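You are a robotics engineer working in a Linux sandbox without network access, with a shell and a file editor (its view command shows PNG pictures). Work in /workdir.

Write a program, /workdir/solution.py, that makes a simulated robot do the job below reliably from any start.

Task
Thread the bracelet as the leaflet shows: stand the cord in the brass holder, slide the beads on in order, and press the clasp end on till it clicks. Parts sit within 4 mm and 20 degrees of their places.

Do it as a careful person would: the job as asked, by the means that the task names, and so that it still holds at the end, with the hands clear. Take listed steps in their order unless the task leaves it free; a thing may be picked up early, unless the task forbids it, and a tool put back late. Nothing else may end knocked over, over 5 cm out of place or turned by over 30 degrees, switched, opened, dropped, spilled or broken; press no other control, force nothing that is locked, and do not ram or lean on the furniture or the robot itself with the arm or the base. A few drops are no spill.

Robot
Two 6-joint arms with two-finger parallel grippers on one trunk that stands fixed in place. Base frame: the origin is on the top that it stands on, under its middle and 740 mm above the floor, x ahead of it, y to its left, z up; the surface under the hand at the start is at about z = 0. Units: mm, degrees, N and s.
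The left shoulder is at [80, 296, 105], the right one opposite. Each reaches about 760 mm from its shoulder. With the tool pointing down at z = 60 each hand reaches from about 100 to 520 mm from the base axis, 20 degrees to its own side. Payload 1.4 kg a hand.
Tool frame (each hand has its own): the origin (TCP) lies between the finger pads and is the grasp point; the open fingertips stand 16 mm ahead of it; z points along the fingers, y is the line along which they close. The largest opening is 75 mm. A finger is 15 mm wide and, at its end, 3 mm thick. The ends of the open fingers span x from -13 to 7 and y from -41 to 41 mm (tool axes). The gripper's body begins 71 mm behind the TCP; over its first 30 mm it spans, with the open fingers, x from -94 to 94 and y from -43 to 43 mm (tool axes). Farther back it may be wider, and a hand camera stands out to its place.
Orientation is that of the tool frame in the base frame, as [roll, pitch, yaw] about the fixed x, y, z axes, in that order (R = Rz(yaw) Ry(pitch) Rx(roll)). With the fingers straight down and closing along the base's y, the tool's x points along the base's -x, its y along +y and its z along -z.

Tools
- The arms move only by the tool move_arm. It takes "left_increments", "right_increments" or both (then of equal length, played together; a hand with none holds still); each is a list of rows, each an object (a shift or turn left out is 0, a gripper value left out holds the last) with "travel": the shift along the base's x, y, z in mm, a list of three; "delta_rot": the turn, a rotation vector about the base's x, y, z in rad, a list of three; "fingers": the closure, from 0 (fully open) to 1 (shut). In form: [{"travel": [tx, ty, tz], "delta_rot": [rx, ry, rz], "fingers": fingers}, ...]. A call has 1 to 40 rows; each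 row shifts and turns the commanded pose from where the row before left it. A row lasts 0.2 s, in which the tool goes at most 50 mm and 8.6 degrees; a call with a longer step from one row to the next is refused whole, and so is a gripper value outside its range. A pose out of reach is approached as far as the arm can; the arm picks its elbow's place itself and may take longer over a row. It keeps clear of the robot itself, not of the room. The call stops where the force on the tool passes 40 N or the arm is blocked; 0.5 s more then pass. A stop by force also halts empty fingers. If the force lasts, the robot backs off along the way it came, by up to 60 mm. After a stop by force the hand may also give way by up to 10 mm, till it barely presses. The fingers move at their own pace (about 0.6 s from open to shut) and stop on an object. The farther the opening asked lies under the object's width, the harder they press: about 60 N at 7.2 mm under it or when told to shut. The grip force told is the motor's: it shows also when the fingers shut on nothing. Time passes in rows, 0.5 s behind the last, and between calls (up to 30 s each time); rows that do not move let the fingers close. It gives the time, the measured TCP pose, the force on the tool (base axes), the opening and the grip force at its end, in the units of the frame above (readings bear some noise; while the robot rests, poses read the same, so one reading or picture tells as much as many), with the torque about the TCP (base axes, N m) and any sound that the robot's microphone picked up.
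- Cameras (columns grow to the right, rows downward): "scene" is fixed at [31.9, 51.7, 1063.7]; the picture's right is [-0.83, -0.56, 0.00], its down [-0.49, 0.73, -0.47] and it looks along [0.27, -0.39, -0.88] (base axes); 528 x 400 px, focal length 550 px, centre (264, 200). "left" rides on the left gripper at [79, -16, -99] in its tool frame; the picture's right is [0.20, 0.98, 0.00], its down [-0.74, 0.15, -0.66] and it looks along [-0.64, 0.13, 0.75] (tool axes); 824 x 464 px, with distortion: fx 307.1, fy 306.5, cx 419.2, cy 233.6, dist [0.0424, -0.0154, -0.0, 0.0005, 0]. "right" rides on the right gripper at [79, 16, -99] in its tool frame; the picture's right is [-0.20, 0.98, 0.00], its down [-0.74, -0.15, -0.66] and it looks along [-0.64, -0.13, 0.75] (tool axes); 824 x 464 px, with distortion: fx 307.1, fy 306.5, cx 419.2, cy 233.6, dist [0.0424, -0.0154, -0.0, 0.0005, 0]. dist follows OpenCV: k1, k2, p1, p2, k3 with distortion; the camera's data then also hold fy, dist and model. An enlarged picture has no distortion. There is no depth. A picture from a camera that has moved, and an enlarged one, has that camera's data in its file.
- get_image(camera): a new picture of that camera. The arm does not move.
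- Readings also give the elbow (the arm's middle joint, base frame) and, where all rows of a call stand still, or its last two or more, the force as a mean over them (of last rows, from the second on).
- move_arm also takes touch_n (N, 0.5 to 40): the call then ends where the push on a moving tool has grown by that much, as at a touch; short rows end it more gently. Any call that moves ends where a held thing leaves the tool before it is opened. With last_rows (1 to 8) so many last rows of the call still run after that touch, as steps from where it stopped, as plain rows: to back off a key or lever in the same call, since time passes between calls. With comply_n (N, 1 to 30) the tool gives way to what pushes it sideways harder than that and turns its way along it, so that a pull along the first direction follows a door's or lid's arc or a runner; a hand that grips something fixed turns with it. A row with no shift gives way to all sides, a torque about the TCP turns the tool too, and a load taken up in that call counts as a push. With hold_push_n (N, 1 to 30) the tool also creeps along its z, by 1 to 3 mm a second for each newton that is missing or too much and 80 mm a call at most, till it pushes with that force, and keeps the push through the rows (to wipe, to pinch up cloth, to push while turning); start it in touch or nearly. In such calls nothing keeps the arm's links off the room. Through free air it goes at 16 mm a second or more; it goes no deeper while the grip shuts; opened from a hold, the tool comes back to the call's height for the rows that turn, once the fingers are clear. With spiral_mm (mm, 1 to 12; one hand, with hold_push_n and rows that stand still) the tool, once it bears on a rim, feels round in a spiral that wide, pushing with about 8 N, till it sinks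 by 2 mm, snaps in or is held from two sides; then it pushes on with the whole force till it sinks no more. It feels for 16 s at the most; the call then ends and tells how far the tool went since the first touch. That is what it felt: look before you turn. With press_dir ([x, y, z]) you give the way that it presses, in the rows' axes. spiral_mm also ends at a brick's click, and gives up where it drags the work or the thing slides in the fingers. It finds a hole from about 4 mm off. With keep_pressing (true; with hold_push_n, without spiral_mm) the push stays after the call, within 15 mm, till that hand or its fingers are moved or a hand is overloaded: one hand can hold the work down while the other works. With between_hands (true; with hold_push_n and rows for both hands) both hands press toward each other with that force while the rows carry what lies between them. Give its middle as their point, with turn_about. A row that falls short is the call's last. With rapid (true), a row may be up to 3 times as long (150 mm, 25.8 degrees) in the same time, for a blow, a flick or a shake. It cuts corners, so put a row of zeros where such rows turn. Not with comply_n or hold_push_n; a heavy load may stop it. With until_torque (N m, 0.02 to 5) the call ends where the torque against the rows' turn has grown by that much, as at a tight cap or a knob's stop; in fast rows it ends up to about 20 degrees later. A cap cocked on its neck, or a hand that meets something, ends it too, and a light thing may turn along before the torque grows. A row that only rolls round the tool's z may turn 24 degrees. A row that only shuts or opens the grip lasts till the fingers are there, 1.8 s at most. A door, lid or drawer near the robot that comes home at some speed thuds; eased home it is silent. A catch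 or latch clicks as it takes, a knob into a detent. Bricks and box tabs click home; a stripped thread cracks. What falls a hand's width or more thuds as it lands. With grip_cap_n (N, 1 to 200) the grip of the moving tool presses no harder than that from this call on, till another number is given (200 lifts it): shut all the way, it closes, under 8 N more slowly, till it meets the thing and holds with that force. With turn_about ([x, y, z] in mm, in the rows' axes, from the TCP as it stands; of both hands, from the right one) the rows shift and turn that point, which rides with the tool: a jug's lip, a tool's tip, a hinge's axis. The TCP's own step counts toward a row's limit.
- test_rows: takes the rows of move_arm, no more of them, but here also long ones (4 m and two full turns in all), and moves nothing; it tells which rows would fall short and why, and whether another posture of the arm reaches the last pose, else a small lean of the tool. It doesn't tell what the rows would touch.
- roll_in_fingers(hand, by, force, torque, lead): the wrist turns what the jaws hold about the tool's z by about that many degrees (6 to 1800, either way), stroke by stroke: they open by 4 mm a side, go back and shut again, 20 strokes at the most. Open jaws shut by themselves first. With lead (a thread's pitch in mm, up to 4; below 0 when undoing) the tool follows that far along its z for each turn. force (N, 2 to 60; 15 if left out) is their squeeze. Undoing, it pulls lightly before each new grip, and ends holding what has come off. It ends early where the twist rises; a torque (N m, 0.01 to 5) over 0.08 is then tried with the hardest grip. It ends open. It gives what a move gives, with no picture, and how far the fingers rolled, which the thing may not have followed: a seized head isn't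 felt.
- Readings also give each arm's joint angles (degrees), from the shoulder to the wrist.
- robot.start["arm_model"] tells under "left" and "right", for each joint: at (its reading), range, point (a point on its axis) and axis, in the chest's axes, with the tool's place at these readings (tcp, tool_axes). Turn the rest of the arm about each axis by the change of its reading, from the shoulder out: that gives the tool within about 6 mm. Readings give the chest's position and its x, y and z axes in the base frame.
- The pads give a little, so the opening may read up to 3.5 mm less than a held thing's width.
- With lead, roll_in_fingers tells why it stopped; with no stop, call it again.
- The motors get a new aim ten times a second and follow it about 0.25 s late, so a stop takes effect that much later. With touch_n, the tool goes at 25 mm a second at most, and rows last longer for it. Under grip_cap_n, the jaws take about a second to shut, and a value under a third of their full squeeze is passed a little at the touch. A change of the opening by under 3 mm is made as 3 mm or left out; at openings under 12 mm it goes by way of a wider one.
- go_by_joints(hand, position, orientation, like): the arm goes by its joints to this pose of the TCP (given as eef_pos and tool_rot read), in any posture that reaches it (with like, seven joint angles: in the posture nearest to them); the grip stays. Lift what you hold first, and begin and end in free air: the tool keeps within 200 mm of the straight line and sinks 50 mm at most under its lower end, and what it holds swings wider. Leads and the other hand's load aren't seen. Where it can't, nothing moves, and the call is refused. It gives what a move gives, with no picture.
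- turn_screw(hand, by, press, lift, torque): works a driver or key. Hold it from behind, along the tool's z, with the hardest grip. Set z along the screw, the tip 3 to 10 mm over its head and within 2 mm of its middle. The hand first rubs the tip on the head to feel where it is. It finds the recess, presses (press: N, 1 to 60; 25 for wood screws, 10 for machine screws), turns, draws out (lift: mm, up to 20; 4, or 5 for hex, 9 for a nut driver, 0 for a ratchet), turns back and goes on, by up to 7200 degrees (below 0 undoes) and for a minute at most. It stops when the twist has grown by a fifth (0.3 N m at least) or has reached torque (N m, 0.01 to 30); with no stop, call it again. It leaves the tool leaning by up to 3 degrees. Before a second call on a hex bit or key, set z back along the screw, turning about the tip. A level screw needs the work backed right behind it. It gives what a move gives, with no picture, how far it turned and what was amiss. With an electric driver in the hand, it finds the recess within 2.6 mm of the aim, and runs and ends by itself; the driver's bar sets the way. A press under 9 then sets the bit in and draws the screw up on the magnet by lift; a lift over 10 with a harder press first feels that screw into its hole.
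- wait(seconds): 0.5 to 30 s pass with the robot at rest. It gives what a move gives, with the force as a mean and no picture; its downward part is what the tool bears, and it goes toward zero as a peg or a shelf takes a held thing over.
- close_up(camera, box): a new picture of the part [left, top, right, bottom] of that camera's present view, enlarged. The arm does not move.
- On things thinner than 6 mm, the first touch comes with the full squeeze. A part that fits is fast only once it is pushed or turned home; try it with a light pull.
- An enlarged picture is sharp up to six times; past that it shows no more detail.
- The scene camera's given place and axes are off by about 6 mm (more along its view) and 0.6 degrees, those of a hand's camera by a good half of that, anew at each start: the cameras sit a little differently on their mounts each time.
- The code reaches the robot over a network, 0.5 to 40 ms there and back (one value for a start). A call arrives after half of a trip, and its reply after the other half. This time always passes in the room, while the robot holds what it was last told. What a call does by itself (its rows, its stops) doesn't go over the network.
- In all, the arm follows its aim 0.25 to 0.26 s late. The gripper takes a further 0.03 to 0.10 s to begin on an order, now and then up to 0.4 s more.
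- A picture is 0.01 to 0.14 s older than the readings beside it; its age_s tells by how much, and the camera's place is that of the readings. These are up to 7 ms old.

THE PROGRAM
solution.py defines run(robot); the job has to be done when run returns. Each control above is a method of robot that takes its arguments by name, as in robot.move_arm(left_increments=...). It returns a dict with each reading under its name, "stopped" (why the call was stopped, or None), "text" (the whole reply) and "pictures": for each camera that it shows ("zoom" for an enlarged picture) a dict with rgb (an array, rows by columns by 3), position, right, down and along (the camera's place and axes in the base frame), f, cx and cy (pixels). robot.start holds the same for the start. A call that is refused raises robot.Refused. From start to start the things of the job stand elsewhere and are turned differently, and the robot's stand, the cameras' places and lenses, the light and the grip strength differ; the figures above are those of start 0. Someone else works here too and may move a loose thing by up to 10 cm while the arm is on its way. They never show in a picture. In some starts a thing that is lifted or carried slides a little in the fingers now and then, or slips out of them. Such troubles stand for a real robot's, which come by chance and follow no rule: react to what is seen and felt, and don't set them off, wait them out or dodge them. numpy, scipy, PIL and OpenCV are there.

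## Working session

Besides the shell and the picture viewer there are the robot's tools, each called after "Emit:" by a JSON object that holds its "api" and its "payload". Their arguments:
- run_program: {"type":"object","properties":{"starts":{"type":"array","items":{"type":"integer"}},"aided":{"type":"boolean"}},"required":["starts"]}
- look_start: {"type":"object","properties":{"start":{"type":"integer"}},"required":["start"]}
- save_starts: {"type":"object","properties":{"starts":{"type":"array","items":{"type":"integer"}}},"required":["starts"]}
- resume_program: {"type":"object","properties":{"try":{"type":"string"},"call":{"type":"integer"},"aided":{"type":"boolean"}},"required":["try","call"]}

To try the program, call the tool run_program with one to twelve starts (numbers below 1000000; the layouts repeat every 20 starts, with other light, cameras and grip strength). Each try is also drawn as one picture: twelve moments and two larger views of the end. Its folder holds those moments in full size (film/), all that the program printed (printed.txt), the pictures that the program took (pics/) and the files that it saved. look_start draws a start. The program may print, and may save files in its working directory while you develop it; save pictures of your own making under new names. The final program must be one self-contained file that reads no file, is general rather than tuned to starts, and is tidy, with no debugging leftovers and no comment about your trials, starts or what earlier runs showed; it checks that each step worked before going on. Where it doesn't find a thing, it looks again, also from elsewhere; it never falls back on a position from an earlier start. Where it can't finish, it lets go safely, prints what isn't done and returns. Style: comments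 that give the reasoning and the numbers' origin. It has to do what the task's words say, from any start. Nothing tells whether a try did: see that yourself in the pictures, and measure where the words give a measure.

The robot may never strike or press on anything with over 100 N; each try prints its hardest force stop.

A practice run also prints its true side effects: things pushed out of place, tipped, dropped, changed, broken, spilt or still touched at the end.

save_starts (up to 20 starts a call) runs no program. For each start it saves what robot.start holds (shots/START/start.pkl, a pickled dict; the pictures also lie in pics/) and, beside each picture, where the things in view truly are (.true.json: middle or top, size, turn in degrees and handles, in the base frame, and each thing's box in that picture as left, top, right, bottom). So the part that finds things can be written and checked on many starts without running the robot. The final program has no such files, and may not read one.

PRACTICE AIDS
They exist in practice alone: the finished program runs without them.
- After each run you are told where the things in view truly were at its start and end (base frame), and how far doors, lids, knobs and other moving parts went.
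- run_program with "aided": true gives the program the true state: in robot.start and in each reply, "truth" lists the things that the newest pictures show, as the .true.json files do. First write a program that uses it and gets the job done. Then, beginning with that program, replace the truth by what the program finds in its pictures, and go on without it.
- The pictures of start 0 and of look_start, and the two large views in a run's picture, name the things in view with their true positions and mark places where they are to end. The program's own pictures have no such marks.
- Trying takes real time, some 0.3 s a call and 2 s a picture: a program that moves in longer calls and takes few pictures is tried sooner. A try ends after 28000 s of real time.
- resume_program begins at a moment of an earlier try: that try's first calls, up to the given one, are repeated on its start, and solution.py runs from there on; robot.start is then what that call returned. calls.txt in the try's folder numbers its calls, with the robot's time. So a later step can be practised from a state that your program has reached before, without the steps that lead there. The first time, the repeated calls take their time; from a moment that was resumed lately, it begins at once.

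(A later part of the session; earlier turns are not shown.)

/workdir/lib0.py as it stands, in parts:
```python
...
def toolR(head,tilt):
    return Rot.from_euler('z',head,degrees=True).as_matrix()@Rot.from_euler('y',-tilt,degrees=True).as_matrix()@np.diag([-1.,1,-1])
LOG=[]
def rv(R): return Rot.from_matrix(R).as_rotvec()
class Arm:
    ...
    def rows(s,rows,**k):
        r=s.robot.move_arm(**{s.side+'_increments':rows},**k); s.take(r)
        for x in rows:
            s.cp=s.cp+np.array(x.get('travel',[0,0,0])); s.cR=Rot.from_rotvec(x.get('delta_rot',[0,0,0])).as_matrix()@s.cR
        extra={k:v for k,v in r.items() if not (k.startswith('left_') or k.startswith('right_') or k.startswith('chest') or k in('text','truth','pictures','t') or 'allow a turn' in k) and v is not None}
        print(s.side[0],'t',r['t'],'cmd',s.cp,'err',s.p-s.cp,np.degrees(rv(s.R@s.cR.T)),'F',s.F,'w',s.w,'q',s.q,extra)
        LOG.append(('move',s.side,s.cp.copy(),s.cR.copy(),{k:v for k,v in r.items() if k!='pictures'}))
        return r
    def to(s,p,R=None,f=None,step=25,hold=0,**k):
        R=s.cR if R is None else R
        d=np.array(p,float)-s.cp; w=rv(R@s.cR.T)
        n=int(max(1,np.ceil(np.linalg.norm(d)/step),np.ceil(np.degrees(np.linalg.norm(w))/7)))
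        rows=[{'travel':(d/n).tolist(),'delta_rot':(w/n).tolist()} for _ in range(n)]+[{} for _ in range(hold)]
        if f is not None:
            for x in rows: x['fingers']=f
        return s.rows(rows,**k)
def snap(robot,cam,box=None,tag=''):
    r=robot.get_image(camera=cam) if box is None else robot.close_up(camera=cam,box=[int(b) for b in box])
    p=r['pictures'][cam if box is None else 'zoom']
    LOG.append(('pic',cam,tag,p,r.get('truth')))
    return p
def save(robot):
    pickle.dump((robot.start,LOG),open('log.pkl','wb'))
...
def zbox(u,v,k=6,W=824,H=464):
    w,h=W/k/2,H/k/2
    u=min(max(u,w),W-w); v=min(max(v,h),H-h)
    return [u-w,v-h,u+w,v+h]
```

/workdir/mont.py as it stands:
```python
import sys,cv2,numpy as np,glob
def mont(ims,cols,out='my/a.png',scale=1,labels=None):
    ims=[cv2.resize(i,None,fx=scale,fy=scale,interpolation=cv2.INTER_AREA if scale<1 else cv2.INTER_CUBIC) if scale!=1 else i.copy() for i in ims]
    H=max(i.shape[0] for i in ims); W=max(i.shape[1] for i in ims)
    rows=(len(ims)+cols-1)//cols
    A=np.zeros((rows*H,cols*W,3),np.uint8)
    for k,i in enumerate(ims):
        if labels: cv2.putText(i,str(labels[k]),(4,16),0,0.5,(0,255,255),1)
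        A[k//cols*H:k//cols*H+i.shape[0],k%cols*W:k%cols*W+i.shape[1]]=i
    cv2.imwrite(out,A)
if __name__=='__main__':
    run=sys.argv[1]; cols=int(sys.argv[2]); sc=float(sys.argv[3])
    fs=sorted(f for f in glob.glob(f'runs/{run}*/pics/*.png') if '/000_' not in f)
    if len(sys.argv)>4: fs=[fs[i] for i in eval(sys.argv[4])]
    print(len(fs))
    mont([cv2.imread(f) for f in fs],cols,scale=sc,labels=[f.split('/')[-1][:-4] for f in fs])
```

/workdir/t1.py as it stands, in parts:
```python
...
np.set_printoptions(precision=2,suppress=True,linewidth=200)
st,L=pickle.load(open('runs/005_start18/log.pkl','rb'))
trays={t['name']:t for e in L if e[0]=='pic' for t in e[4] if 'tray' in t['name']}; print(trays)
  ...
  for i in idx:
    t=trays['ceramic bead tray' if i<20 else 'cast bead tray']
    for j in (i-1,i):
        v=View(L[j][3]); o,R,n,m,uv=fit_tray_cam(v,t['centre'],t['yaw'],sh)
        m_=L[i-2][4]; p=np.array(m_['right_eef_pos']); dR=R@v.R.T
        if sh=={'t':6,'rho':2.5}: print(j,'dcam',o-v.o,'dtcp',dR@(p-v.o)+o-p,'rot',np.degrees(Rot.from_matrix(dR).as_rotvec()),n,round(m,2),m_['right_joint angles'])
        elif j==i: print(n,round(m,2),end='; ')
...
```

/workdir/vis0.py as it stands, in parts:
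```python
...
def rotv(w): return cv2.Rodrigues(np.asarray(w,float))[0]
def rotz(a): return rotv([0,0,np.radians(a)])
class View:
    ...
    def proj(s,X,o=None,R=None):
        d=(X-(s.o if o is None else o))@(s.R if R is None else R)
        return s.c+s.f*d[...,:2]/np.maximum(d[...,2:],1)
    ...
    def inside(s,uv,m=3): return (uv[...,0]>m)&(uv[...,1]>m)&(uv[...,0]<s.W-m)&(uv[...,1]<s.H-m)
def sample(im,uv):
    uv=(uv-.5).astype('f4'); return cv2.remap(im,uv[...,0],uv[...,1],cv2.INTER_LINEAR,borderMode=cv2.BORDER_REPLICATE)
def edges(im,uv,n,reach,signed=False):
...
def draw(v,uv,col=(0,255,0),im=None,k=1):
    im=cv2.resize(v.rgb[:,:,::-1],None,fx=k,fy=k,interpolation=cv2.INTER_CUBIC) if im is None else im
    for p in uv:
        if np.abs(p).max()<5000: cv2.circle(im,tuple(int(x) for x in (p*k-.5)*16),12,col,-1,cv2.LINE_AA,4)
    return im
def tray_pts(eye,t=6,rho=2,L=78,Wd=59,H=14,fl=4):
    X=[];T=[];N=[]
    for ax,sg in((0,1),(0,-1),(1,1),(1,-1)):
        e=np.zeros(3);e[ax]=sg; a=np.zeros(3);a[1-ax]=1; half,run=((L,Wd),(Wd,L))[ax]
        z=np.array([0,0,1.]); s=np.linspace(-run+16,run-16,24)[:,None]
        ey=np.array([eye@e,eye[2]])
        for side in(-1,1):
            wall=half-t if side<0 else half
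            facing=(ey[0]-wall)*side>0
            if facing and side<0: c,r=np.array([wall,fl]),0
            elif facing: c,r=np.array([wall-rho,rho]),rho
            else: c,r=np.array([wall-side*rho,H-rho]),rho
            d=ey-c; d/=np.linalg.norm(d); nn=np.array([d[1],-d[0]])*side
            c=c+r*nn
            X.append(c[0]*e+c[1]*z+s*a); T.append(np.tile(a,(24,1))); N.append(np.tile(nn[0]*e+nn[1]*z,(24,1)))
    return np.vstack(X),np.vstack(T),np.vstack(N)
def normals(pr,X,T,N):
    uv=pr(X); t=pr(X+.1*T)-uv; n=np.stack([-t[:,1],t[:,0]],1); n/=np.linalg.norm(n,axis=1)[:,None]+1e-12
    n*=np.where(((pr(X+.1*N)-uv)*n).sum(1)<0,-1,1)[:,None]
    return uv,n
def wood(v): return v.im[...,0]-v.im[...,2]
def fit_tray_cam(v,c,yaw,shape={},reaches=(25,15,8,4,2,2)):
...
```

```bash
cd /workdir; cat > t2.py <<'EOF'
from vis0 import *
import pickle
from mont import mont
np.set_printoptions(precision=2,suppress=True,linewidth=200)
st,L=pickle.load(open('runs/005_start18/log.pkl','rb'))
trays={t['name']:t for e in L if e[0]=='pic' for t in e[4] if 'tray' in t['name']}
idx=[3,6,9,12,15,47,52,57]
V=[]
sh=dict(t=7,rho=3,L=78,Wd=59,H=14,fl=4); keys=['t','rho','Wd','H','fl']
for i in idx:
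    t=trays['ceramic bead tray' if i<20 else 'cast bead tray']
    for j in (i-1,i):
        v=View(L[j][3]); o,R,*_=fit_tray_cam(v,t['centre'],t['yaw'],sh); V.append([v,t,o,R,j])
for it in range(4):
    obs=[]
    def pts(k,o,sh):
        v,t=V[k][:2]; Rt=rotz(t['yaw']); c=np.array(t['centre'][:2]+[0.])
        X,T,N=tray_pts((V[k][2]-c)@Rt,**sh); return X@Rt.T+c,T@Rt.T,N@Rt.T
    for k,(v,t,o,R,j) in enumerate(V):
        uv,n=normals(lambda X:v.proj(X,o,R),*pts(k,o,sh)); off,s=edges(wood(v),uv,n,4 if it<2 else 2,True)
        obs.append((uv+off[:,None]*n,n,v.inside(uv,5)&(s>6)))
    def res(x):
        s2=dict(sh); r=[]
        for a,b in zip(keys,x): s2[a]+=b
        for k,(v,t,o,R,j) in enumerate(V):
            y=x[len(keys)+6*k:][:6]; tg,n,ok=obs[k]
            r.append((((v.proj(pts(k,o,s2)[0],o+y[:3],rotv(y[3:]/200)@R)-tg)*n).sum(1))[ok])
        return np.concatenate(r)
    s=least_squares(res,np.zeros(len(keys)+6*len(V)),loss='cauchy',f_scale=.5,max_nfev=12)
    for a,b in zip(keys,s.x): sh[a]+=b
    for k in range(len(V)):
        y=s.x[len(keys)+6*k:][:6]; V[k][2]=V[k][2]+y[:3]; V[k][3]=rotv(y[3:]/200)@V[k][3]
    print({a:round(float(b),2) for a,b in sh.items()},np.median(np.abs(s.fun)))
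ims=[]
for k,(v,t,o,R,j) in enumerate(V):
    m_=L[j-1 if L[j-1][0]=='move' else j-2][4]; p=np.array(m_['right_eef_pos']); dR=R@v.R.T
    print(j,'dcam',o-v.o,'dtcp',dR@(p-v.o)+o-p,'rot',np.degrees(Rot.from_matrix(dR).as_rotvec()),m_['right_joint angles'])
    ims.append(draw(v,v.proj(pts(k,o,sh)[0],o,R)))
mont([ims[5],ims[15]],2)
pickle.dump({j:(o,R) for v,t,o,R,j in V},open('my/poses005.pkl','wb'))
EOF
time python3 t2.py
```

```text
{'t': 6.73, 'rho': 2.47, 'L': 78.0, 'Wd': 59.11, 'H': 11.7, 'fl': 1.86} 0.1385763792387404
{'t': 6.72, 'rho': 2.47, 'L': 78.0, 'Wd': 59.11, 'H': 11.79, 'fl': 1.95} 0.1375266452677685
{'t': 6.75, 'rho': 2.58, 'L': 78.0, 'Wd': 59.12, 'H': 11.89, 'fl': 2.03} 0.12990681528833942
{'t': 6.75, 'rho': 2.57, 'L': 78.0, 'Wd': 59.12, 'H': 11.9, 'fl': 2.04} 0.12876834946576174
2 dcam [ 7.1   3.42 -1.2 ] dtcp [ 5.71  3.86 -2.38] rot [ 1.38  0.58 -1.42] [0.2, -10.4, 0.0, 121.9, 68.6, 89.8, -0.1]
3 dcam [ 7.26  3.08 -1.09] dtcp [ 5.77  3.87 -2.4 ] rot [ 1.5   0.65 -1.31] [0.2, -10.4, 0.0, 121.9, 68.6, 89.8, -0.1]
5 dcam [ 3.31  2.16 -3.33] dtcp [ 4.56  3.25 -3.14] rot [ 1.07 -0.86 -2.08] [0.1, 16.8, 0.0, 104.8, 82.8, 89.9, -0.1]
6 dcam [ 3.29  2.14 -3.29] dtcp [ 4.53  3.26 -3.11] rot [ 1.08 -0.85 -2.08] [0.1, 16.8, 0.0, 104.8, 82.8, 89.9, -0.1]
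8 dcam [ 3.7   2.45 -3.5 ] dtcp [ 4.88  3.65 -3.54] rot [ 0.73 -0.81 -2.14] [0.0, 26.5, 0.0, 104.9, 83.1, 89.9, 0.1]
9 dcam [ 3.8   2.19 -3.5 ] dtcp [ 4.86  3.58 -3.58] rot [ 0.82 -0.75 -2.16] [0.0, 26.5, 0.0, 104.9, 83.1, 89.9, 0.1]
11 dcam [ 3.17  4.25 -2.18] dtcp [ 2.94  4.22 -2.44] rot [ 1.37  0.64 -1.28] [2.4, -14.7, 0.0, 131.3, 54.6, 85.8, -27.3]
12 dcam [ 3.3   4.48 -2.06] dtcp [ 3.    4.32 -2.44] rot [ 1.31  0.7  -1.3 ] [2.4, -14.7, 0.0, 131.3, 54.6, 85.8, -27.3]
14 dcam [ 4.78  1.71 -0.06] dtcp [ 4.1   2.7  -1.38] rot [ 1.65 -0.33 -1.1 ] [-2.0, -14.6, 0.0, 131.3, 54.6, 94.5, 27.5]
15 dcam [4.96 1.64 0.03] dtcp [ 4.17  2.68 -1.42] rot [ 1.67 -0.25 -1.09] [-2.0, -14.6, 0.0, 131.3, 54.6, 94.5, 27.5]
46 dcam [ 6.32  2.01 -0.77] dtcp [ 3.18  0.51 -2.99] rot [ 0.4   1.52 -1.6 ] [43.9, 8.3, 0.0, 108.2, 63.5, 90.3, 44.1]
47 dcam [ 6.48  1.65 -0.67] dtcp [ 3.23  0.44 -3.03] rot [ 0.49  1.6  -1.49] [43.9, 8.3, 0.0, 108.2, 63.5, 90.3, 44.1]
51 dcam [ 3.73  1.97 -3.11] dtcp [ 3.12  1.78 -3.23] rot [ 0.42  0.   -2.04] [36.4, 27.2, 0.0, 94.8, 78.6, 75.7, 33.6]
52 dcam [ 3.85  2.33 -3.17] dtcp [ 3.14  1.95 -3.29] rot [ 0.33  0.05 -2.06] [36.4, 27.2, 0.0, 94.8, 78.6, 75.7, 33.6]
56 dcam [ 4.33  0.09 -0.61] dtcp [ 2.53 -1.56 -4.01] rot [ 0.65  1.58 -1.11] [56.7, -5.3, 0.0, 129.9, 39.6, 112.5, 53.3]
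57 dcam [ 4.37  0.92 -0.72] dtcp [ 2.54 -1.22 -4.01] rot [ 0.46  1.56 -1.27] [56.7, -5.3, 0.0, 129.9, 39.6, 112.5, 53.3]
real	0m15.579s
user	0m20.100s
sys	0m0.160s
```

View /workdir/my/a.png

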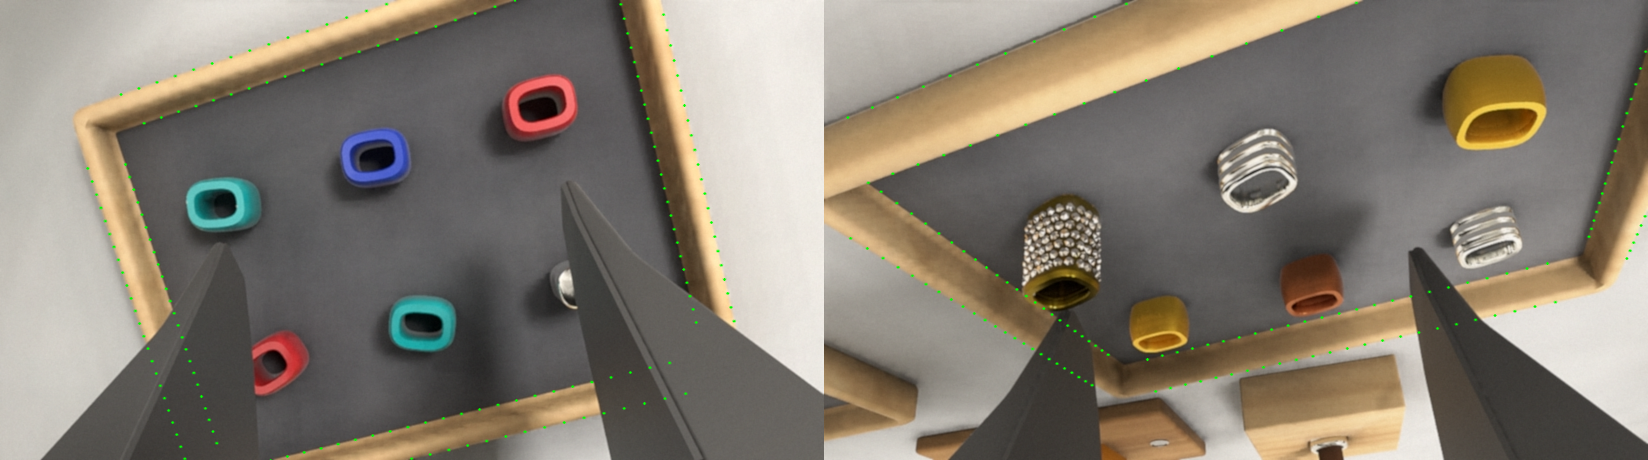

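```bash
cd /workdir; sed -i 's/def tray_pts(eye,t=6,rho=2,L=78,Wd=59,H=14,fl=4):/def tray_pts(eye,t=6.7,rho=2.55,L=78,Wd=59.1,H=13.9,fl=4):/; s/np.array(\[wall-rho,rho\])/np.array([wall-rho,rho+2])/' vis0.py
cat >> vis0.py <<'EOF'
def ortho(v,c,z,half,ppm,o=None,R=None,yaw=0):
    g=(np.arange(int(2*half*ppm))+.5)/ppm-half
    X,Y=np.meshgrid(-g,-g,indexing='ij')
    P=np.stack([X,Y,np.zeros_like(X)],-1)@rotz(yaw).T+[c[0],c[1],z]
    return sample(v.rgb,v.proj(P,o,R))[:,:,::-1].copy()
def box_pts(eye,hx,hy,z0,z1,rho,n=16,crease=False,inset=4):
    X=[];T=[];N=[];K=[]
    half=np.array([hx,hy,(z1-z0)/2]); c0=np.array([0,0,(z0+z1)/2]); e=eye-c0
    for ax in range(3):
        i,j=[(1,2),(0,2),(0,1)][ax]
        for si in(-1,1):
            for sj in(-1,1):
                fi=e[i]*si>half[i]; fj=e[j]*sj>half[j]
                if not(fi or fj) or (fi and fj and not crease): continue
                c=np.zeros(3); c[i]=si*(half[i]-rho); c[j]=sj*(half[j]-rho)
                a=np.eye(3)[ax]; nn=np.cross(a,e-c); nn/=np.linalg.norm(nn)
                out=np.zeros(3); out[i]=si; out[j]=sj
                if fi and fj: nn=out/2**.5
                elif nn@out<0: nn=-nn
                m=n if ax<2 else n//2
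                r=max(half[ax]-inset,.5)
                X.append(c0+c+rho*nn+np.linspace(-r,r,m)[:,None]*a); T.append(np.tile(a,(m,1))); N.append(np.tile(nn,(m,1))); K.append(np.full(m,fi and fj))
    return np.vstack(X),np.vstack(T),np.vstack(N)
EOF
cat > t3.py <<'EOF'
from vis0 import *
import pickle
from mont import mont
np.set_printoptions(precision=2,suppress=True,linewidth=200)
st,L=pickle.load(open('runs/004_start4/log.pkl','rb'))
trays={t['name']:t for e in L if e[0]=='pic' for t in e[4] if 'tray' in t['name']}
idx=[i for i,e in enumerate(L) if e[0]=='pic' and e[1]=='right' and 'dist' in e[3]]; print(idx)
ims=[]
for i in idx:
    v=View(L[i][3]); t=trays['ceramic bead tray' if i<22 else 'cast bead tray']
    o,R,n,m,uv=fit_tray_cam(v,t['centre'],t['yaw']); print(i,o-v.o,np.degrees(Rot.from_matrix(R@v.R.T).as_rotvec()),n,m,o)
    if i in idx[:3]:
      for z in (8,30):
        im=ortho(v,[372,-105],z,70,4,o,R)
        for k in range(0,560,40): cv2.line(im,(k,0),(k,8),(0,0,0)); cv2.line(im,(0,k),(8,k),(0,0,0))
        ims.append(im)
mont([ims[k] for k in(0,2,4,1,3,5)],3)
EOF
python3 t3.py
```

```text
[12, 14, 22, 24]
12 [-8.5   6.39 -0.01] [ 0.58 -1.98 -0.97] 130 0.1640247515067283 [ 183.   -214.01  209.09]
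14 [-7.73  6.88 -0.1 ] [ 0.11 -2.12 -1.26] 116 0.20967496249201917 [ 248.47 -214.62  176.8 ]
22 [-7.    7.74  0.06] [ 0.73 -0.99 -0.92] 140 0.14977141850950293 [243.5   45.14 209.26]
24 [-8.25  8.63 -0.28] [ 0.58 -1.06 -0.69] 140 0.16187482370311754 [245.65  45.23 205.22]
```

View /workdir/my/a.png

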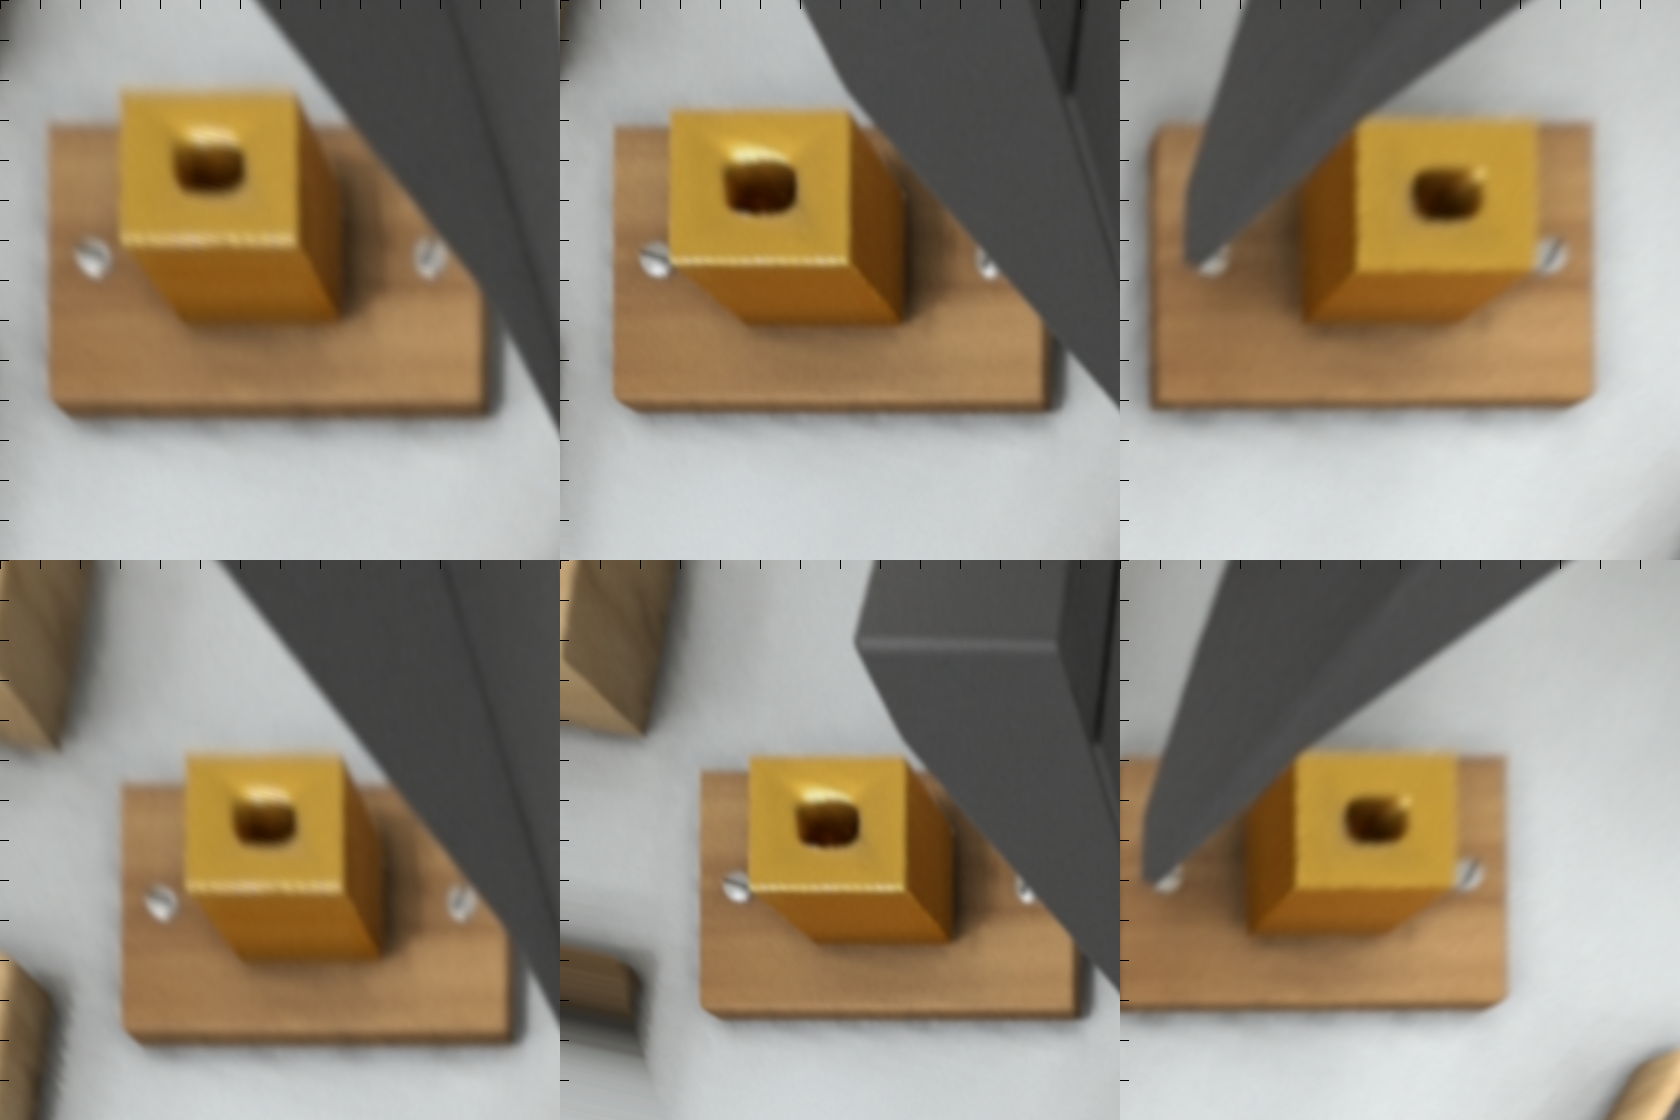

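```bash
cd /workdir; cat >> vis0.py <<'EOF'
def oval(a,b,n,z,m=48):
    t=(np.arange(m)+.5)*2*np.pi/m; c,s=np.cos(t),np.sin(t)
    r=(np.abs(c)**n+np.abs(s)**n)**(-1/n); x,y=r*c,r*s
    N=np.stack([np.sign(x)*np.abs(x)**(n-1)/a,np.sign(y)*np.abs(y)**(n-1)/b,0*x],1); N/=np.linalg.norm(N,axis=1)[:,None]
    return np.stack([a*x,b*y,z+0*x],1),np.stack([-N[:,1],N[:,0],0*x],1),N
def cat(*parts): return tuple(np.concatenate(p) for p in zip(*parts))
def joint(items,sh,keys,reaches,verbose=True,fs=.5,prior=0.01):
    """items: dict(v,o,R (camera in object frame),pts(eye,sh),free(6 bools), im, signed)"""
    for reach in reaches:
        obs=[]
        for it in items:
            v=it['v']; uv,n=normals(lambda X:v.proj(X,it['o'],it['R']),*it['pts'](it['o'],sh))
            off,s=edges(it.get('im',v.im),uv,n,reach*it.get('k',1),it.get('signed',False)); obs.append((uv+off[:,None]*n,n,v.inside(uv,5)&(s>it.get('min',5))))
        def pose(it,y):
            y=y*it.get('free',np.ones(6)); Q=rotv(y[3:]/it.get('lever',100)); return Q@(it['o']+y[:3]),Q@it['R']
        def res(x):
            s2=dict(sh); r=[]
            for a,b in zip(keys,x): s2[a]+=b
            for k,it in enumerate(items):
                tg,n,ok=obs[k]; o,R=pose(it,x[len(keys)+6*k:][:6])
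                r.append((((it['v'].proj(it['pts'](it['o'],s2,)[0] if keys else it['X'],o,R)-tg)*n).sum(1))[ok])
            return np.concatenate(r+[x*prior*reach])
        for it in items: it['X']=it['pts'](it['o'],sh)[0]
        s=least_squares(res,np.zeros(len(keys)+6*len(items)),loss='cauchy',f_scale=max(fs,reach/5),max_nfev=10)
        for a,b in zip(keys,s.x): sh[a]+=b
        for k,it in enumerate(items): it['o'],it['R']=pose(it,s.x[len(keys)+6*k:][:6])
        if verbose and keys: print({a:round(float(sh[a]),2) for a in keys},round(np.median(np.abs(s.fun)),2))
    return sh
EOF
cat > t4.py <<'EOF'
from vis0 import *
import pickle
from mont import mont
np.set_printoptions(precision=2,suppress=True,linewidth=200)
sh=dict(px=35,py=55,pz=6,pr=1.,bx=17,by=20,bz=28,br=.5,sa=8,sb=6,cx=0,cy=0)
def hpts(eye,s):
    return cat(box_pts(eye,s['px'],s['py'],0,s['pz'],s['pr']),box_pts(eye,s['bx'],s['by'],s['pz']-s['br'],s['bz'],s['br'],crease=True))
st,L=pickle.load(open('runs/004_start4/log.pkl','rb'))
trays={t['name']:t for e in L if e[0]=='pic' for t in e[4] if 'tray' in t['name']}
items=[]
for i in (12,14,22,24):
    v=View(L[i][3]); t=trays['ceramic bead tray' if i<22 else 'cast bead tray']
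    o,R,n,m,uv=fit_tray_cam(v,t['centre'],t['yaw'])
    items.append(dict(v=v,o=o-[376.5,-101,0],R=R,pts=hpts,free=np.array([1,1,0,0,0,1.]),k=.6))
st,L=pickle.load(open('runs/005_start18/log.pkl','rb'))
for i in (19,24,29):
    v=View(L[i][3]); 
    items.append(dict(v=v,o=v.o+[5,3,0]-[376,-201,0],R=rotv(np.radians([1.2,0,-1.5]))@v.R,pts=hpts))
joint(items[4:],sh,[],[40,30,20,10,6],prior=.05)
joint(items[:4],sh,[],[5,3])
joint(items,sh,['px','py','pz','pr','bx','by','bz','br'],[4,3,2,2])
for it in items[4:]: print(it['v'].o-it['o'],np.degrees(Rot.from_matrix(it['R']@it['v'].R.T).as_rotvec()))
ims=[draw(it['v'],it['v'].proj(hpts(it['o'],sh)[0],it['o'],it['R'])) for it in items[4:]]
oo=[]
for it,i in zip(items[4:],(21,26,31)):
    v=View(L[i][3]); im=ortho(v,[0,0],sh['bz'],11.5,20,it['o'],it['R'])
    for p in oval(6,8,3,0)[0]: cv2.circle(im,(int(230-20*p[1]),int(230-20*p[0])),1,(0,255,0),-1)
    oo.append(im)
mont(ims+[np.hstack(oo[:2])[:,:824]],2,scale=.9)
EOF
python3 t4.py
```

```text
{'px': 34.89, 'py': 54.57, 'pz': 8.18, 'pr': 1.83, 'bx': 16.77, 'by': 19.8, 'bz': 29.58, 'br': 0.51} 0.29
{'px': 34.81, 'py': 54.5, 'pz': 8.36, 'pr': 1.8, 'bx': 16.72, 'by': 19.78, 'bz': 29.77, 'br': 0.51} 0.27
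{'px': 34.82, 'py': 54.53, 'pz': 8.4, 'pr': 1.88, 'bx': 16.71, 'by': 19.82, 'bz': 29.83, 'br': 0.55} 0.25
{'px': 34.72, 'py': 54.46, 'pz': 8.32, 'pr': 1.61, 'bx': 16.67, 'by': 19.84, 'bz': 29.81, 'br': 0.52} 0.25
[ 375.01 -201.09    0.96] [ 1.07 -0.57 -1.61]
[ 374.88 -201.57    2.05] [ 0.91 -1.13 -1.74]
[ 375.6  -200.73    0.7 ] [ 1.34 -0.28 -0.6 ]
```

View /workdir/my/a.png

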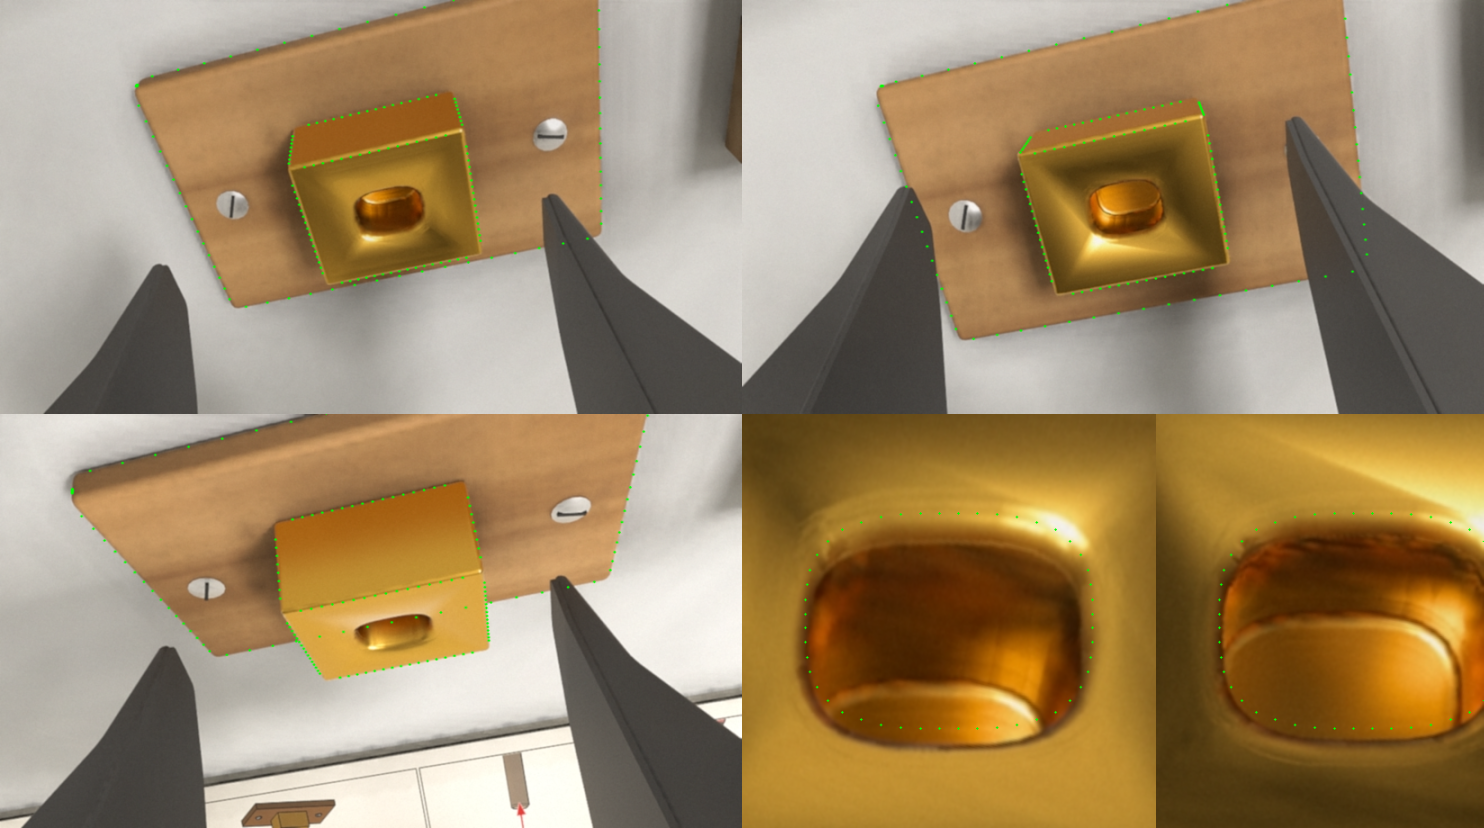

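```bash
cd /workdir
cat > t5.py <<'EOF'
from vis0 import *
import pickle
from mont import mont
np.set_printoptions(precision=2,suppress=True,linewidth=200)
st,L=pickle.load(open('runs/005_start18/log.pkl','rb'))
def tips(v,p,R,show=None):
    out=[]
    for sg in(-1,1):
        # resample on the plane through the nominal tip, facing the camera in the tool's x-z plane
        o=(v.o-p)@R; tip=np.array([2,sg*39,16.]); d=tip-o; d[1]=0; d/=np.linalg.norm(d); up=np.array([d[2],0,-d[0]])
        g=np.arange(-12,12,.05); U,Y=np.meshgrid(-g,g,indexing='ij')
        P=tip+U[...,None]*up+Y[...,None]*[0,1,0]
        im=sample(v.rgb,v.proj(P@R.T+p)); out.append(im[:,:,::-1].copy())
    return out
ims=[]
for i in (29,57):
    m=L[i-2][4]; p=np.array(m['right_eef_pos']); R=Rot.from_euler('xyz',m['right_tool_rot'],degrees=True).as_matrix()
    v=View(L[i][3]); print((v.o-p)@R, R.T@v.R); ims+=tips(v,p,R)
mont(ims,4,scale=.8)
EOF
python3 t5.py
```

```text
[ 80.4  16.8 -98.9] [[-0.2  -0.74 -0.64]
 [ 0.98 -0.15 -0.13]
 [ 0.   -0.66  0.75]]
[ 80.34  16.73 -99.12] [[-0.2  -0.74 -0.64]
 [ 0.98 -0.15 -0.13]
 [-0.   -0.66  0.75]]
```

View /workdir/my/a.png

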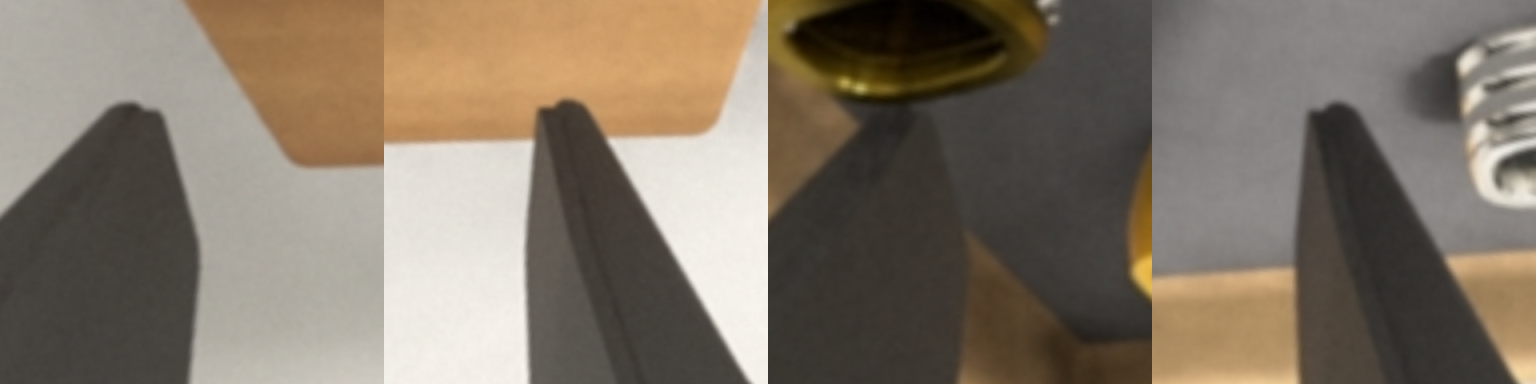

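```bash
cd /workdir; cat > lib1.py <<'EOF'
HS=dict(px=35,py=55,pz=8,pr=1.7,bx=17,by=20,bz=30,br=.5)
def hpts(eye,s):
    return cat(box_pts(eye,s['px'],s['py'],0,s['pz'],s['pr']),box_pts(eye,s['bx'],s['by'],s['pz']-s['br'],s['bz'],s['br'],crease=True))
def mount(robot,A):
    p=snap(robot,'right',zbox(415,195,3.2),tag='tips'); v=View(p); o=(v.o-A.p)@A.R; rays=[]
    for sg in(-1,1):
        tip=np.array([7,sg*39,16.]); d=tip-o; d[1]=0; d/=np.linalg.norm(d); up=np.array([d[2],0,-d[0]])
        g=np.arange(-10,10,.05); U,Y=np.meshgrid(-g,g,indexing='ij')
        P=tip+U[...,None]*up+Y[...,None]*[0,1,0]
        im=sample(v.im,v.proj(P@A.R.T+A.p)).mean(2)
        th=(np.percentile(im,5)+np.percentile(im,70))/2
        n,lab,stt,_=cv2.connectedComponentsWithStats((im<th).astype('u1')); k=1+stt[1:,4].argmax()
        top=stt[k,1]; cols=np.nonzero(lab[top+20]==k)[0]
        rays.append(P[top,int(cols.mean())]-o)
    a,b=[r/np.hypot(r[0],r[2]) for r in rays]; rho=78.4/(b[1]-a[1])
    e=np.array([7,0,16.])-rho*(a+b)/2-o
    print('mount',o,e); return e
class Eye:
    def __init__(s,robot,A): s.robot=robot; s.A=A; s.e=np.zeros(3); s.Q=np.eye(3); s.t=np.zeros(3)
    def view(s,at=None,k=1,tag=''):
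        A=s.A
        if at is None: p=snap(s.robot,'right',tag=tag)
        else:
            d=(np.array(at,float)-s.tp())@(s.Q@A.R)-[80,16,-99]-s.e
            C=np.array([[-.2,.98,0],[-.74,-.15,-.66],[-.64,-.13,.75]]); d=C@d
            p=snap(s.robot,'right',zbox(419+307*d[0]/d[2],233+307*d[1]/d[2],k),tag=tag)
        v=View(p); v.o0=v.o+A.R@s.e; v.R0=v.R; v.o=s.tp()+s.Q@(v.o0-A.p); v.R=s.Q@v.R
        LOG.append(('pose',v.o.copy(),v.R.copy(),s.tp(),s.Q@A.R))
        return v
    def tp(s): return s.A.p+s.t
    def fix(s,v,o,R):
        s.Q=R@v.R0.T; s.t=o-s.Q@(v.o0-s.A.p)-s.A.p; print('  fix',s.t,np.degrees(rv(s.Q)))
    def tray(s,t):
        v=s.view(tag='wide'); o,R,n,m,_=fit_tray_cam(v,t['centre'],t['yaw']); print('  tray',n,m); s.fix(v,o,R)
    def holder(s,c,k=2):
        v=s.view([c[0],c[1],15],k,tag='holder'); it=dict(v=v,o=v.o-[c[0],c[1],0],R=v.R,pts=hpts); joint([it],HS,[],[20,12,8,5,3,2],prior=.05)
        s.fix(v,it['o']+[c[0],c[1],0],it['R'])
    def go(s,p,R=None,n=0,**k):
        A=s.A; p=np.array(p,float)-s.t
        A.to(p,None if R is None else s.Q.T@R,**k)
        for i in range(n):
            if np.abs(p-A.p).max()<.4: break
            A.to(A.cp+(p-A.p)*.9,hold=1)
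def truth(r,name,near=None):
    ts=[t for t in r['truth'] if name in t['name']]
    if near is not None: ts.sort(key=lambda t:np.linalg.norm(np.array(t['centre'])-near))
    return ts[0] if ts else None
def brief(r,name,near=None):
    t=truth(r,name,near); return t and (t['centre'],t['yaw'],t['tilt'],t['foot_top_z'])
def fw(w): return 1-w/75
CAST={'centre':[239,-80],'yaw':-83}; CER={'centre':[245,-299],'yaw':-86}; HC=np.array([380.,-198.])
def cord_step(robot,R,E):
    E.go([300,-330,230],toolR(-35,28)); E.e=mount(robot,R)
    E.go([260,-280,130],toolR(0,10)); E.tray(CER)
    E.go([240,-100,110],toolR(0,15)); E.tray(CAST)
    G=np.array([0,0,6.]); Rg=toolR(-1,25); c=np.array([366,-81,150.])
    E.go(c-Rg@G-[35,0,-10],Rg,f=fw(40)); E.view(tag='wide'); E.view(c+[0,0,10],3,tag='cordmid'); E.view([366,-81,22],5,tag='foot')
    E.go(c-Rg@G,Rg,n=1); E.view(tag='wide')
    R.rows([{'fingers':1}]*2,grip_cap_n=25); r=R.rows([{}]*3); print(brief(r,'cord'),r['right_gripper_force'])
    E.view(c,6,tag='cordheld')
    E.go(E.tp()+[0,0,45],step=10); r=R.r; print(brief(r,'cord'))
    foot=np.array([HC[0],HC[1],36.]); Rg=toolR(0,25)
    E.go(foot+[0,0,144+15]-Rg@G,Rg,step=15); E.go(foot+[0,0,144]-Rg@G,Rg,n=2); E.view(tag='wide'); 
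    E.view(foot,2.5,tag='ins'); E.view(foot,6,tag='ins'); print(brief(R.r,'cord'))
EOF
cat > exp.py <<'EOF'
def run(robot):
    R=Arm(robot,'right'); E=Eye(robot,R)
    cord_step(robot,R,E)
    save(robot)
EOF
cat lib0.py vis0.py lib1.py exp.py > solution.py
```

```text
(no output)
```

Emit:
{"api": "run_program", "payload": {"starts": [18], "aided": true}}

```text
start 18: the program ran to its end; ended at 20 s after 24 calls; force stops 0; side effects: thread cord is still touched; picture: runs/006_start18/film.png
truly, at the start (base frame, mm): silver ribbed spacer middle [257.0, -33.0, 9.0], turned -74.0 degrees; teal ceramic bead middle [225.0, -345.0, 11.0], turned -97.0 degrees; gold barrel bead middle [211.0, -39.0, 10.0], turned -103.0 degrees; red ceramic bead middle [271.0, -342.0, 11.0], turned -68.0 degrees; crystal barrel middle [222.0, -126.0, 14.0], turned -70.0 degrees; red ceramic bead middle [219.0, -257.0, 11.0], turned -89.0 degrees; gold barrel bead middle [268.0, -120.0, 10.0], turned -82.0 degrees; teal ceramic bead middle [268.0, -298.0, 11.0], turned -105.0 degrees; silver ribbed spacer middle [216.0, -83.0, 9.0], turned -66.0 degrees; brown bracelet cord middle [366.0, -81.0, 104.0], turned -91.0 degrees; silver clasp end middle [264.0, -254.0, 12.0], turned -86.0 degrees; oak spacer tube middle [425.0, 175.0, 60.0], turned -90.0 degrees; spring comb middle [367.0, 175.0, 60.0], turned -90.0 degrees; plain loom side middle [432.0, 380.0, 6.0], turned -90.0 degrees; bolted loom side middle [317.0, 380.0, 61.0], turned -90.0 degrees; oak parts rack middle [367.0, 175.0, 18.0], turned -90.0 degrees
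truly, at the end (base frame, mm): silver ribbed spacer middle [257.0, -33.0, 9.0], turned -74.0 degrees; teal ceramic bead middle [225.0, -345.0, 11.0], turned -97.0 degrees; gold barrel bead middle [211.0, -39.0, 10.0], turned -103.0 degrees; red ceramic bead middle [271.0, -342.0, 11.0], turned -68.0 degrees; crystal barrel middle [222.0, -126.0, 14.0], turned -70.0 degrees; red ceramic bead middle [219.0, -257.0, 11.0], turned -89.0 degrees; gold barrel bead middle [268.0, -120.0, 10.0], turned -82.0 degrees; teal ceramic bead middle [268.0, -298.0, 11.0], turned -105.0 degrees; silver ribbed spacer middle [216.0, -83.0, 9.0], turned -66.0 degrees; brown bracelet cord middle [379.0, -194.0, 136.0], turned -90.0 degrees; silver clasp end middle [264.0, -254.0, 12.0], turned -86.0 degrees; oak spacer tube middle [425.0, 175.0, 60.0], turned -90.0 degrees; spring comb middle [367.0, 175.0, 60.0], turned -90.0 degrees; plain loom side middle [432.0, 380.0, 6.0], turned -90.0 degrees; bolted loom side middle [317.0, 380.0, 61.0], turned -90.0 degrees; oak parts rack middle [367.0, 175.0, 18.0], turned -90.0 degrees
r t 1.9 cmd [ 300. -330.  230.] err [ 2.1  1.2 -0.4] [ 0.2  -0.02  0.69] F [ 2.5 -0.1  1.7] w 75.0 q [ -2.  -15.4  94.5  76.6 104.3  29.3] {}
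mount [ 80.63  15.73 -98.87] [-2.55  2.88  0.51]
r t 3.8 cmd [ 260. -280.  130.] err [ 0.5 -1.1  1.6] [-0.  -0.2 -0.4] F [3.1 0.6 1.8] w 75.0 q [  5.  -15.3 115.4  69.7  90.9   5.3] {}
  tray 123 0.12976289879430433
  fix [ 1.33  0.85 -0.34] [ 0.97  0.28 -1.57]
r t 6.0 cmd [ 238.67 -100.85  110.34] err [-1.37 -1.95 -1.04] [ 0.18  0.57 -0.08] F [ 0.1 -1.5  0. ] w 75.0 q [ 48.4  -3.7 110.7  63.4 101.2  45.8] {}
  tray 138 0.1355463899119975
  fix [ 0.55 -2.45 -0.97] [ 0.45  1.81 -1.6 ]
r t 7.5 cmd [327.92 -78.5  166.41] err [-2.92  1.2  -1.91] [0.26 0.21 0.21] F [-3.4 -3.  -2.5] w 40.0 q [ 44.1   5.4  90.4  64.2 108.1  40.1] {}
r t 8.6 cmd [362.92 -78.5  156.41] err [-2.12 -1.2  -1.61] [-0.18  0.   -0.11] F [-2.1 -2.  -2.3] w 40.0 q [ 39.9  10.6  86.9  61.5 107.   36.1] {}
r t 9.5 cmd [364.82 -77.42 157.85] err [-1.02 -0.08 -0.65] [ 0.09 -0.29 -0.18] F [-1.9 -0.3 -0.4] w 40.0 q [ 39.9  11.1  85.9  61.7 107.1  36.1] {}
r t 12.3 cmd [364.82 -77.42 157.85] err [-0.12  0.02 -0.85] [-0.1   0.01  0.03] F [ 0.  -0.4 -0.8] w 9.0 q [ 39.8  11.6  85.2  62.2 106.9  35.8] {}
r t 13.4 cmd [364.82 -77.42 157.85] err [-0.12  0.02 -0.85] [-0.1   0.01  0.03] F [0.  0.3 0.1] w 9.0 q [ 39.8  11.6  85.2  62.2 106.9  35.8] {}
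([366.0, -78.0, 104.0], -91.0, 0, [6.0, 201.0]) 22.5
r t 14.9 cmd [364.7 -77.4 202. ] err [-0.7 -1.4 -2.1] [-0.19  0.1  -0.01] F [-3.1 -3.1 -4.4] w 9.0 q [ 39.6  13.6  72.7  72.7 106.9  35.8] {}
([365.0, -78.0, 147.0], -91.0, 0, [49.0, 244.0])
r t 17.1 cmd [ 376.92 -195.55  201.41] err [-0.72  0.35 -2.71] [-0.07  0.3  -0.27] F [1.2 0.6 0.8] w 9.0 q [20.6  1.2 87.6 66.1 99.  17.2] {}
r t 17.8 cmd [ 376.92 -195.55  186.41] err [-0.42  0.15 -2.51] [-0.07  0.3  -0.27] F [3.  1.5 2.3] w 9.0 q [20.5  0.5 91.8 62.7 99.  17.1] {}
r t 18.7 cmd [ 377.29 -195.68  188.66] err [-0.99  0.18 -4.96] [-0.16  0.39 -0.31] F [ 0.   0.5 -0.3] w 9.0 q [20.5  0.5 91.7 62.8 99.  17.1] {}
r t 19.7 cmd [ 377.85 -195.72  191.1 ] err [-0.85  0.22 -2.4 ] [-0.06 -0.   -0.37] F [-0.6 -0.4 -0.9] w 9.0 q [20.5  0.5 90.7 63.4 99.  17.1] {}
([379.0, -194.0, 136.0], -90.0, 1, [39.0, 234.0])
```

```bash
cd /workdir; python3 mont.py 006 3 0.66 "[0,4,5,7,8,9,10]"
```

```text
7
```

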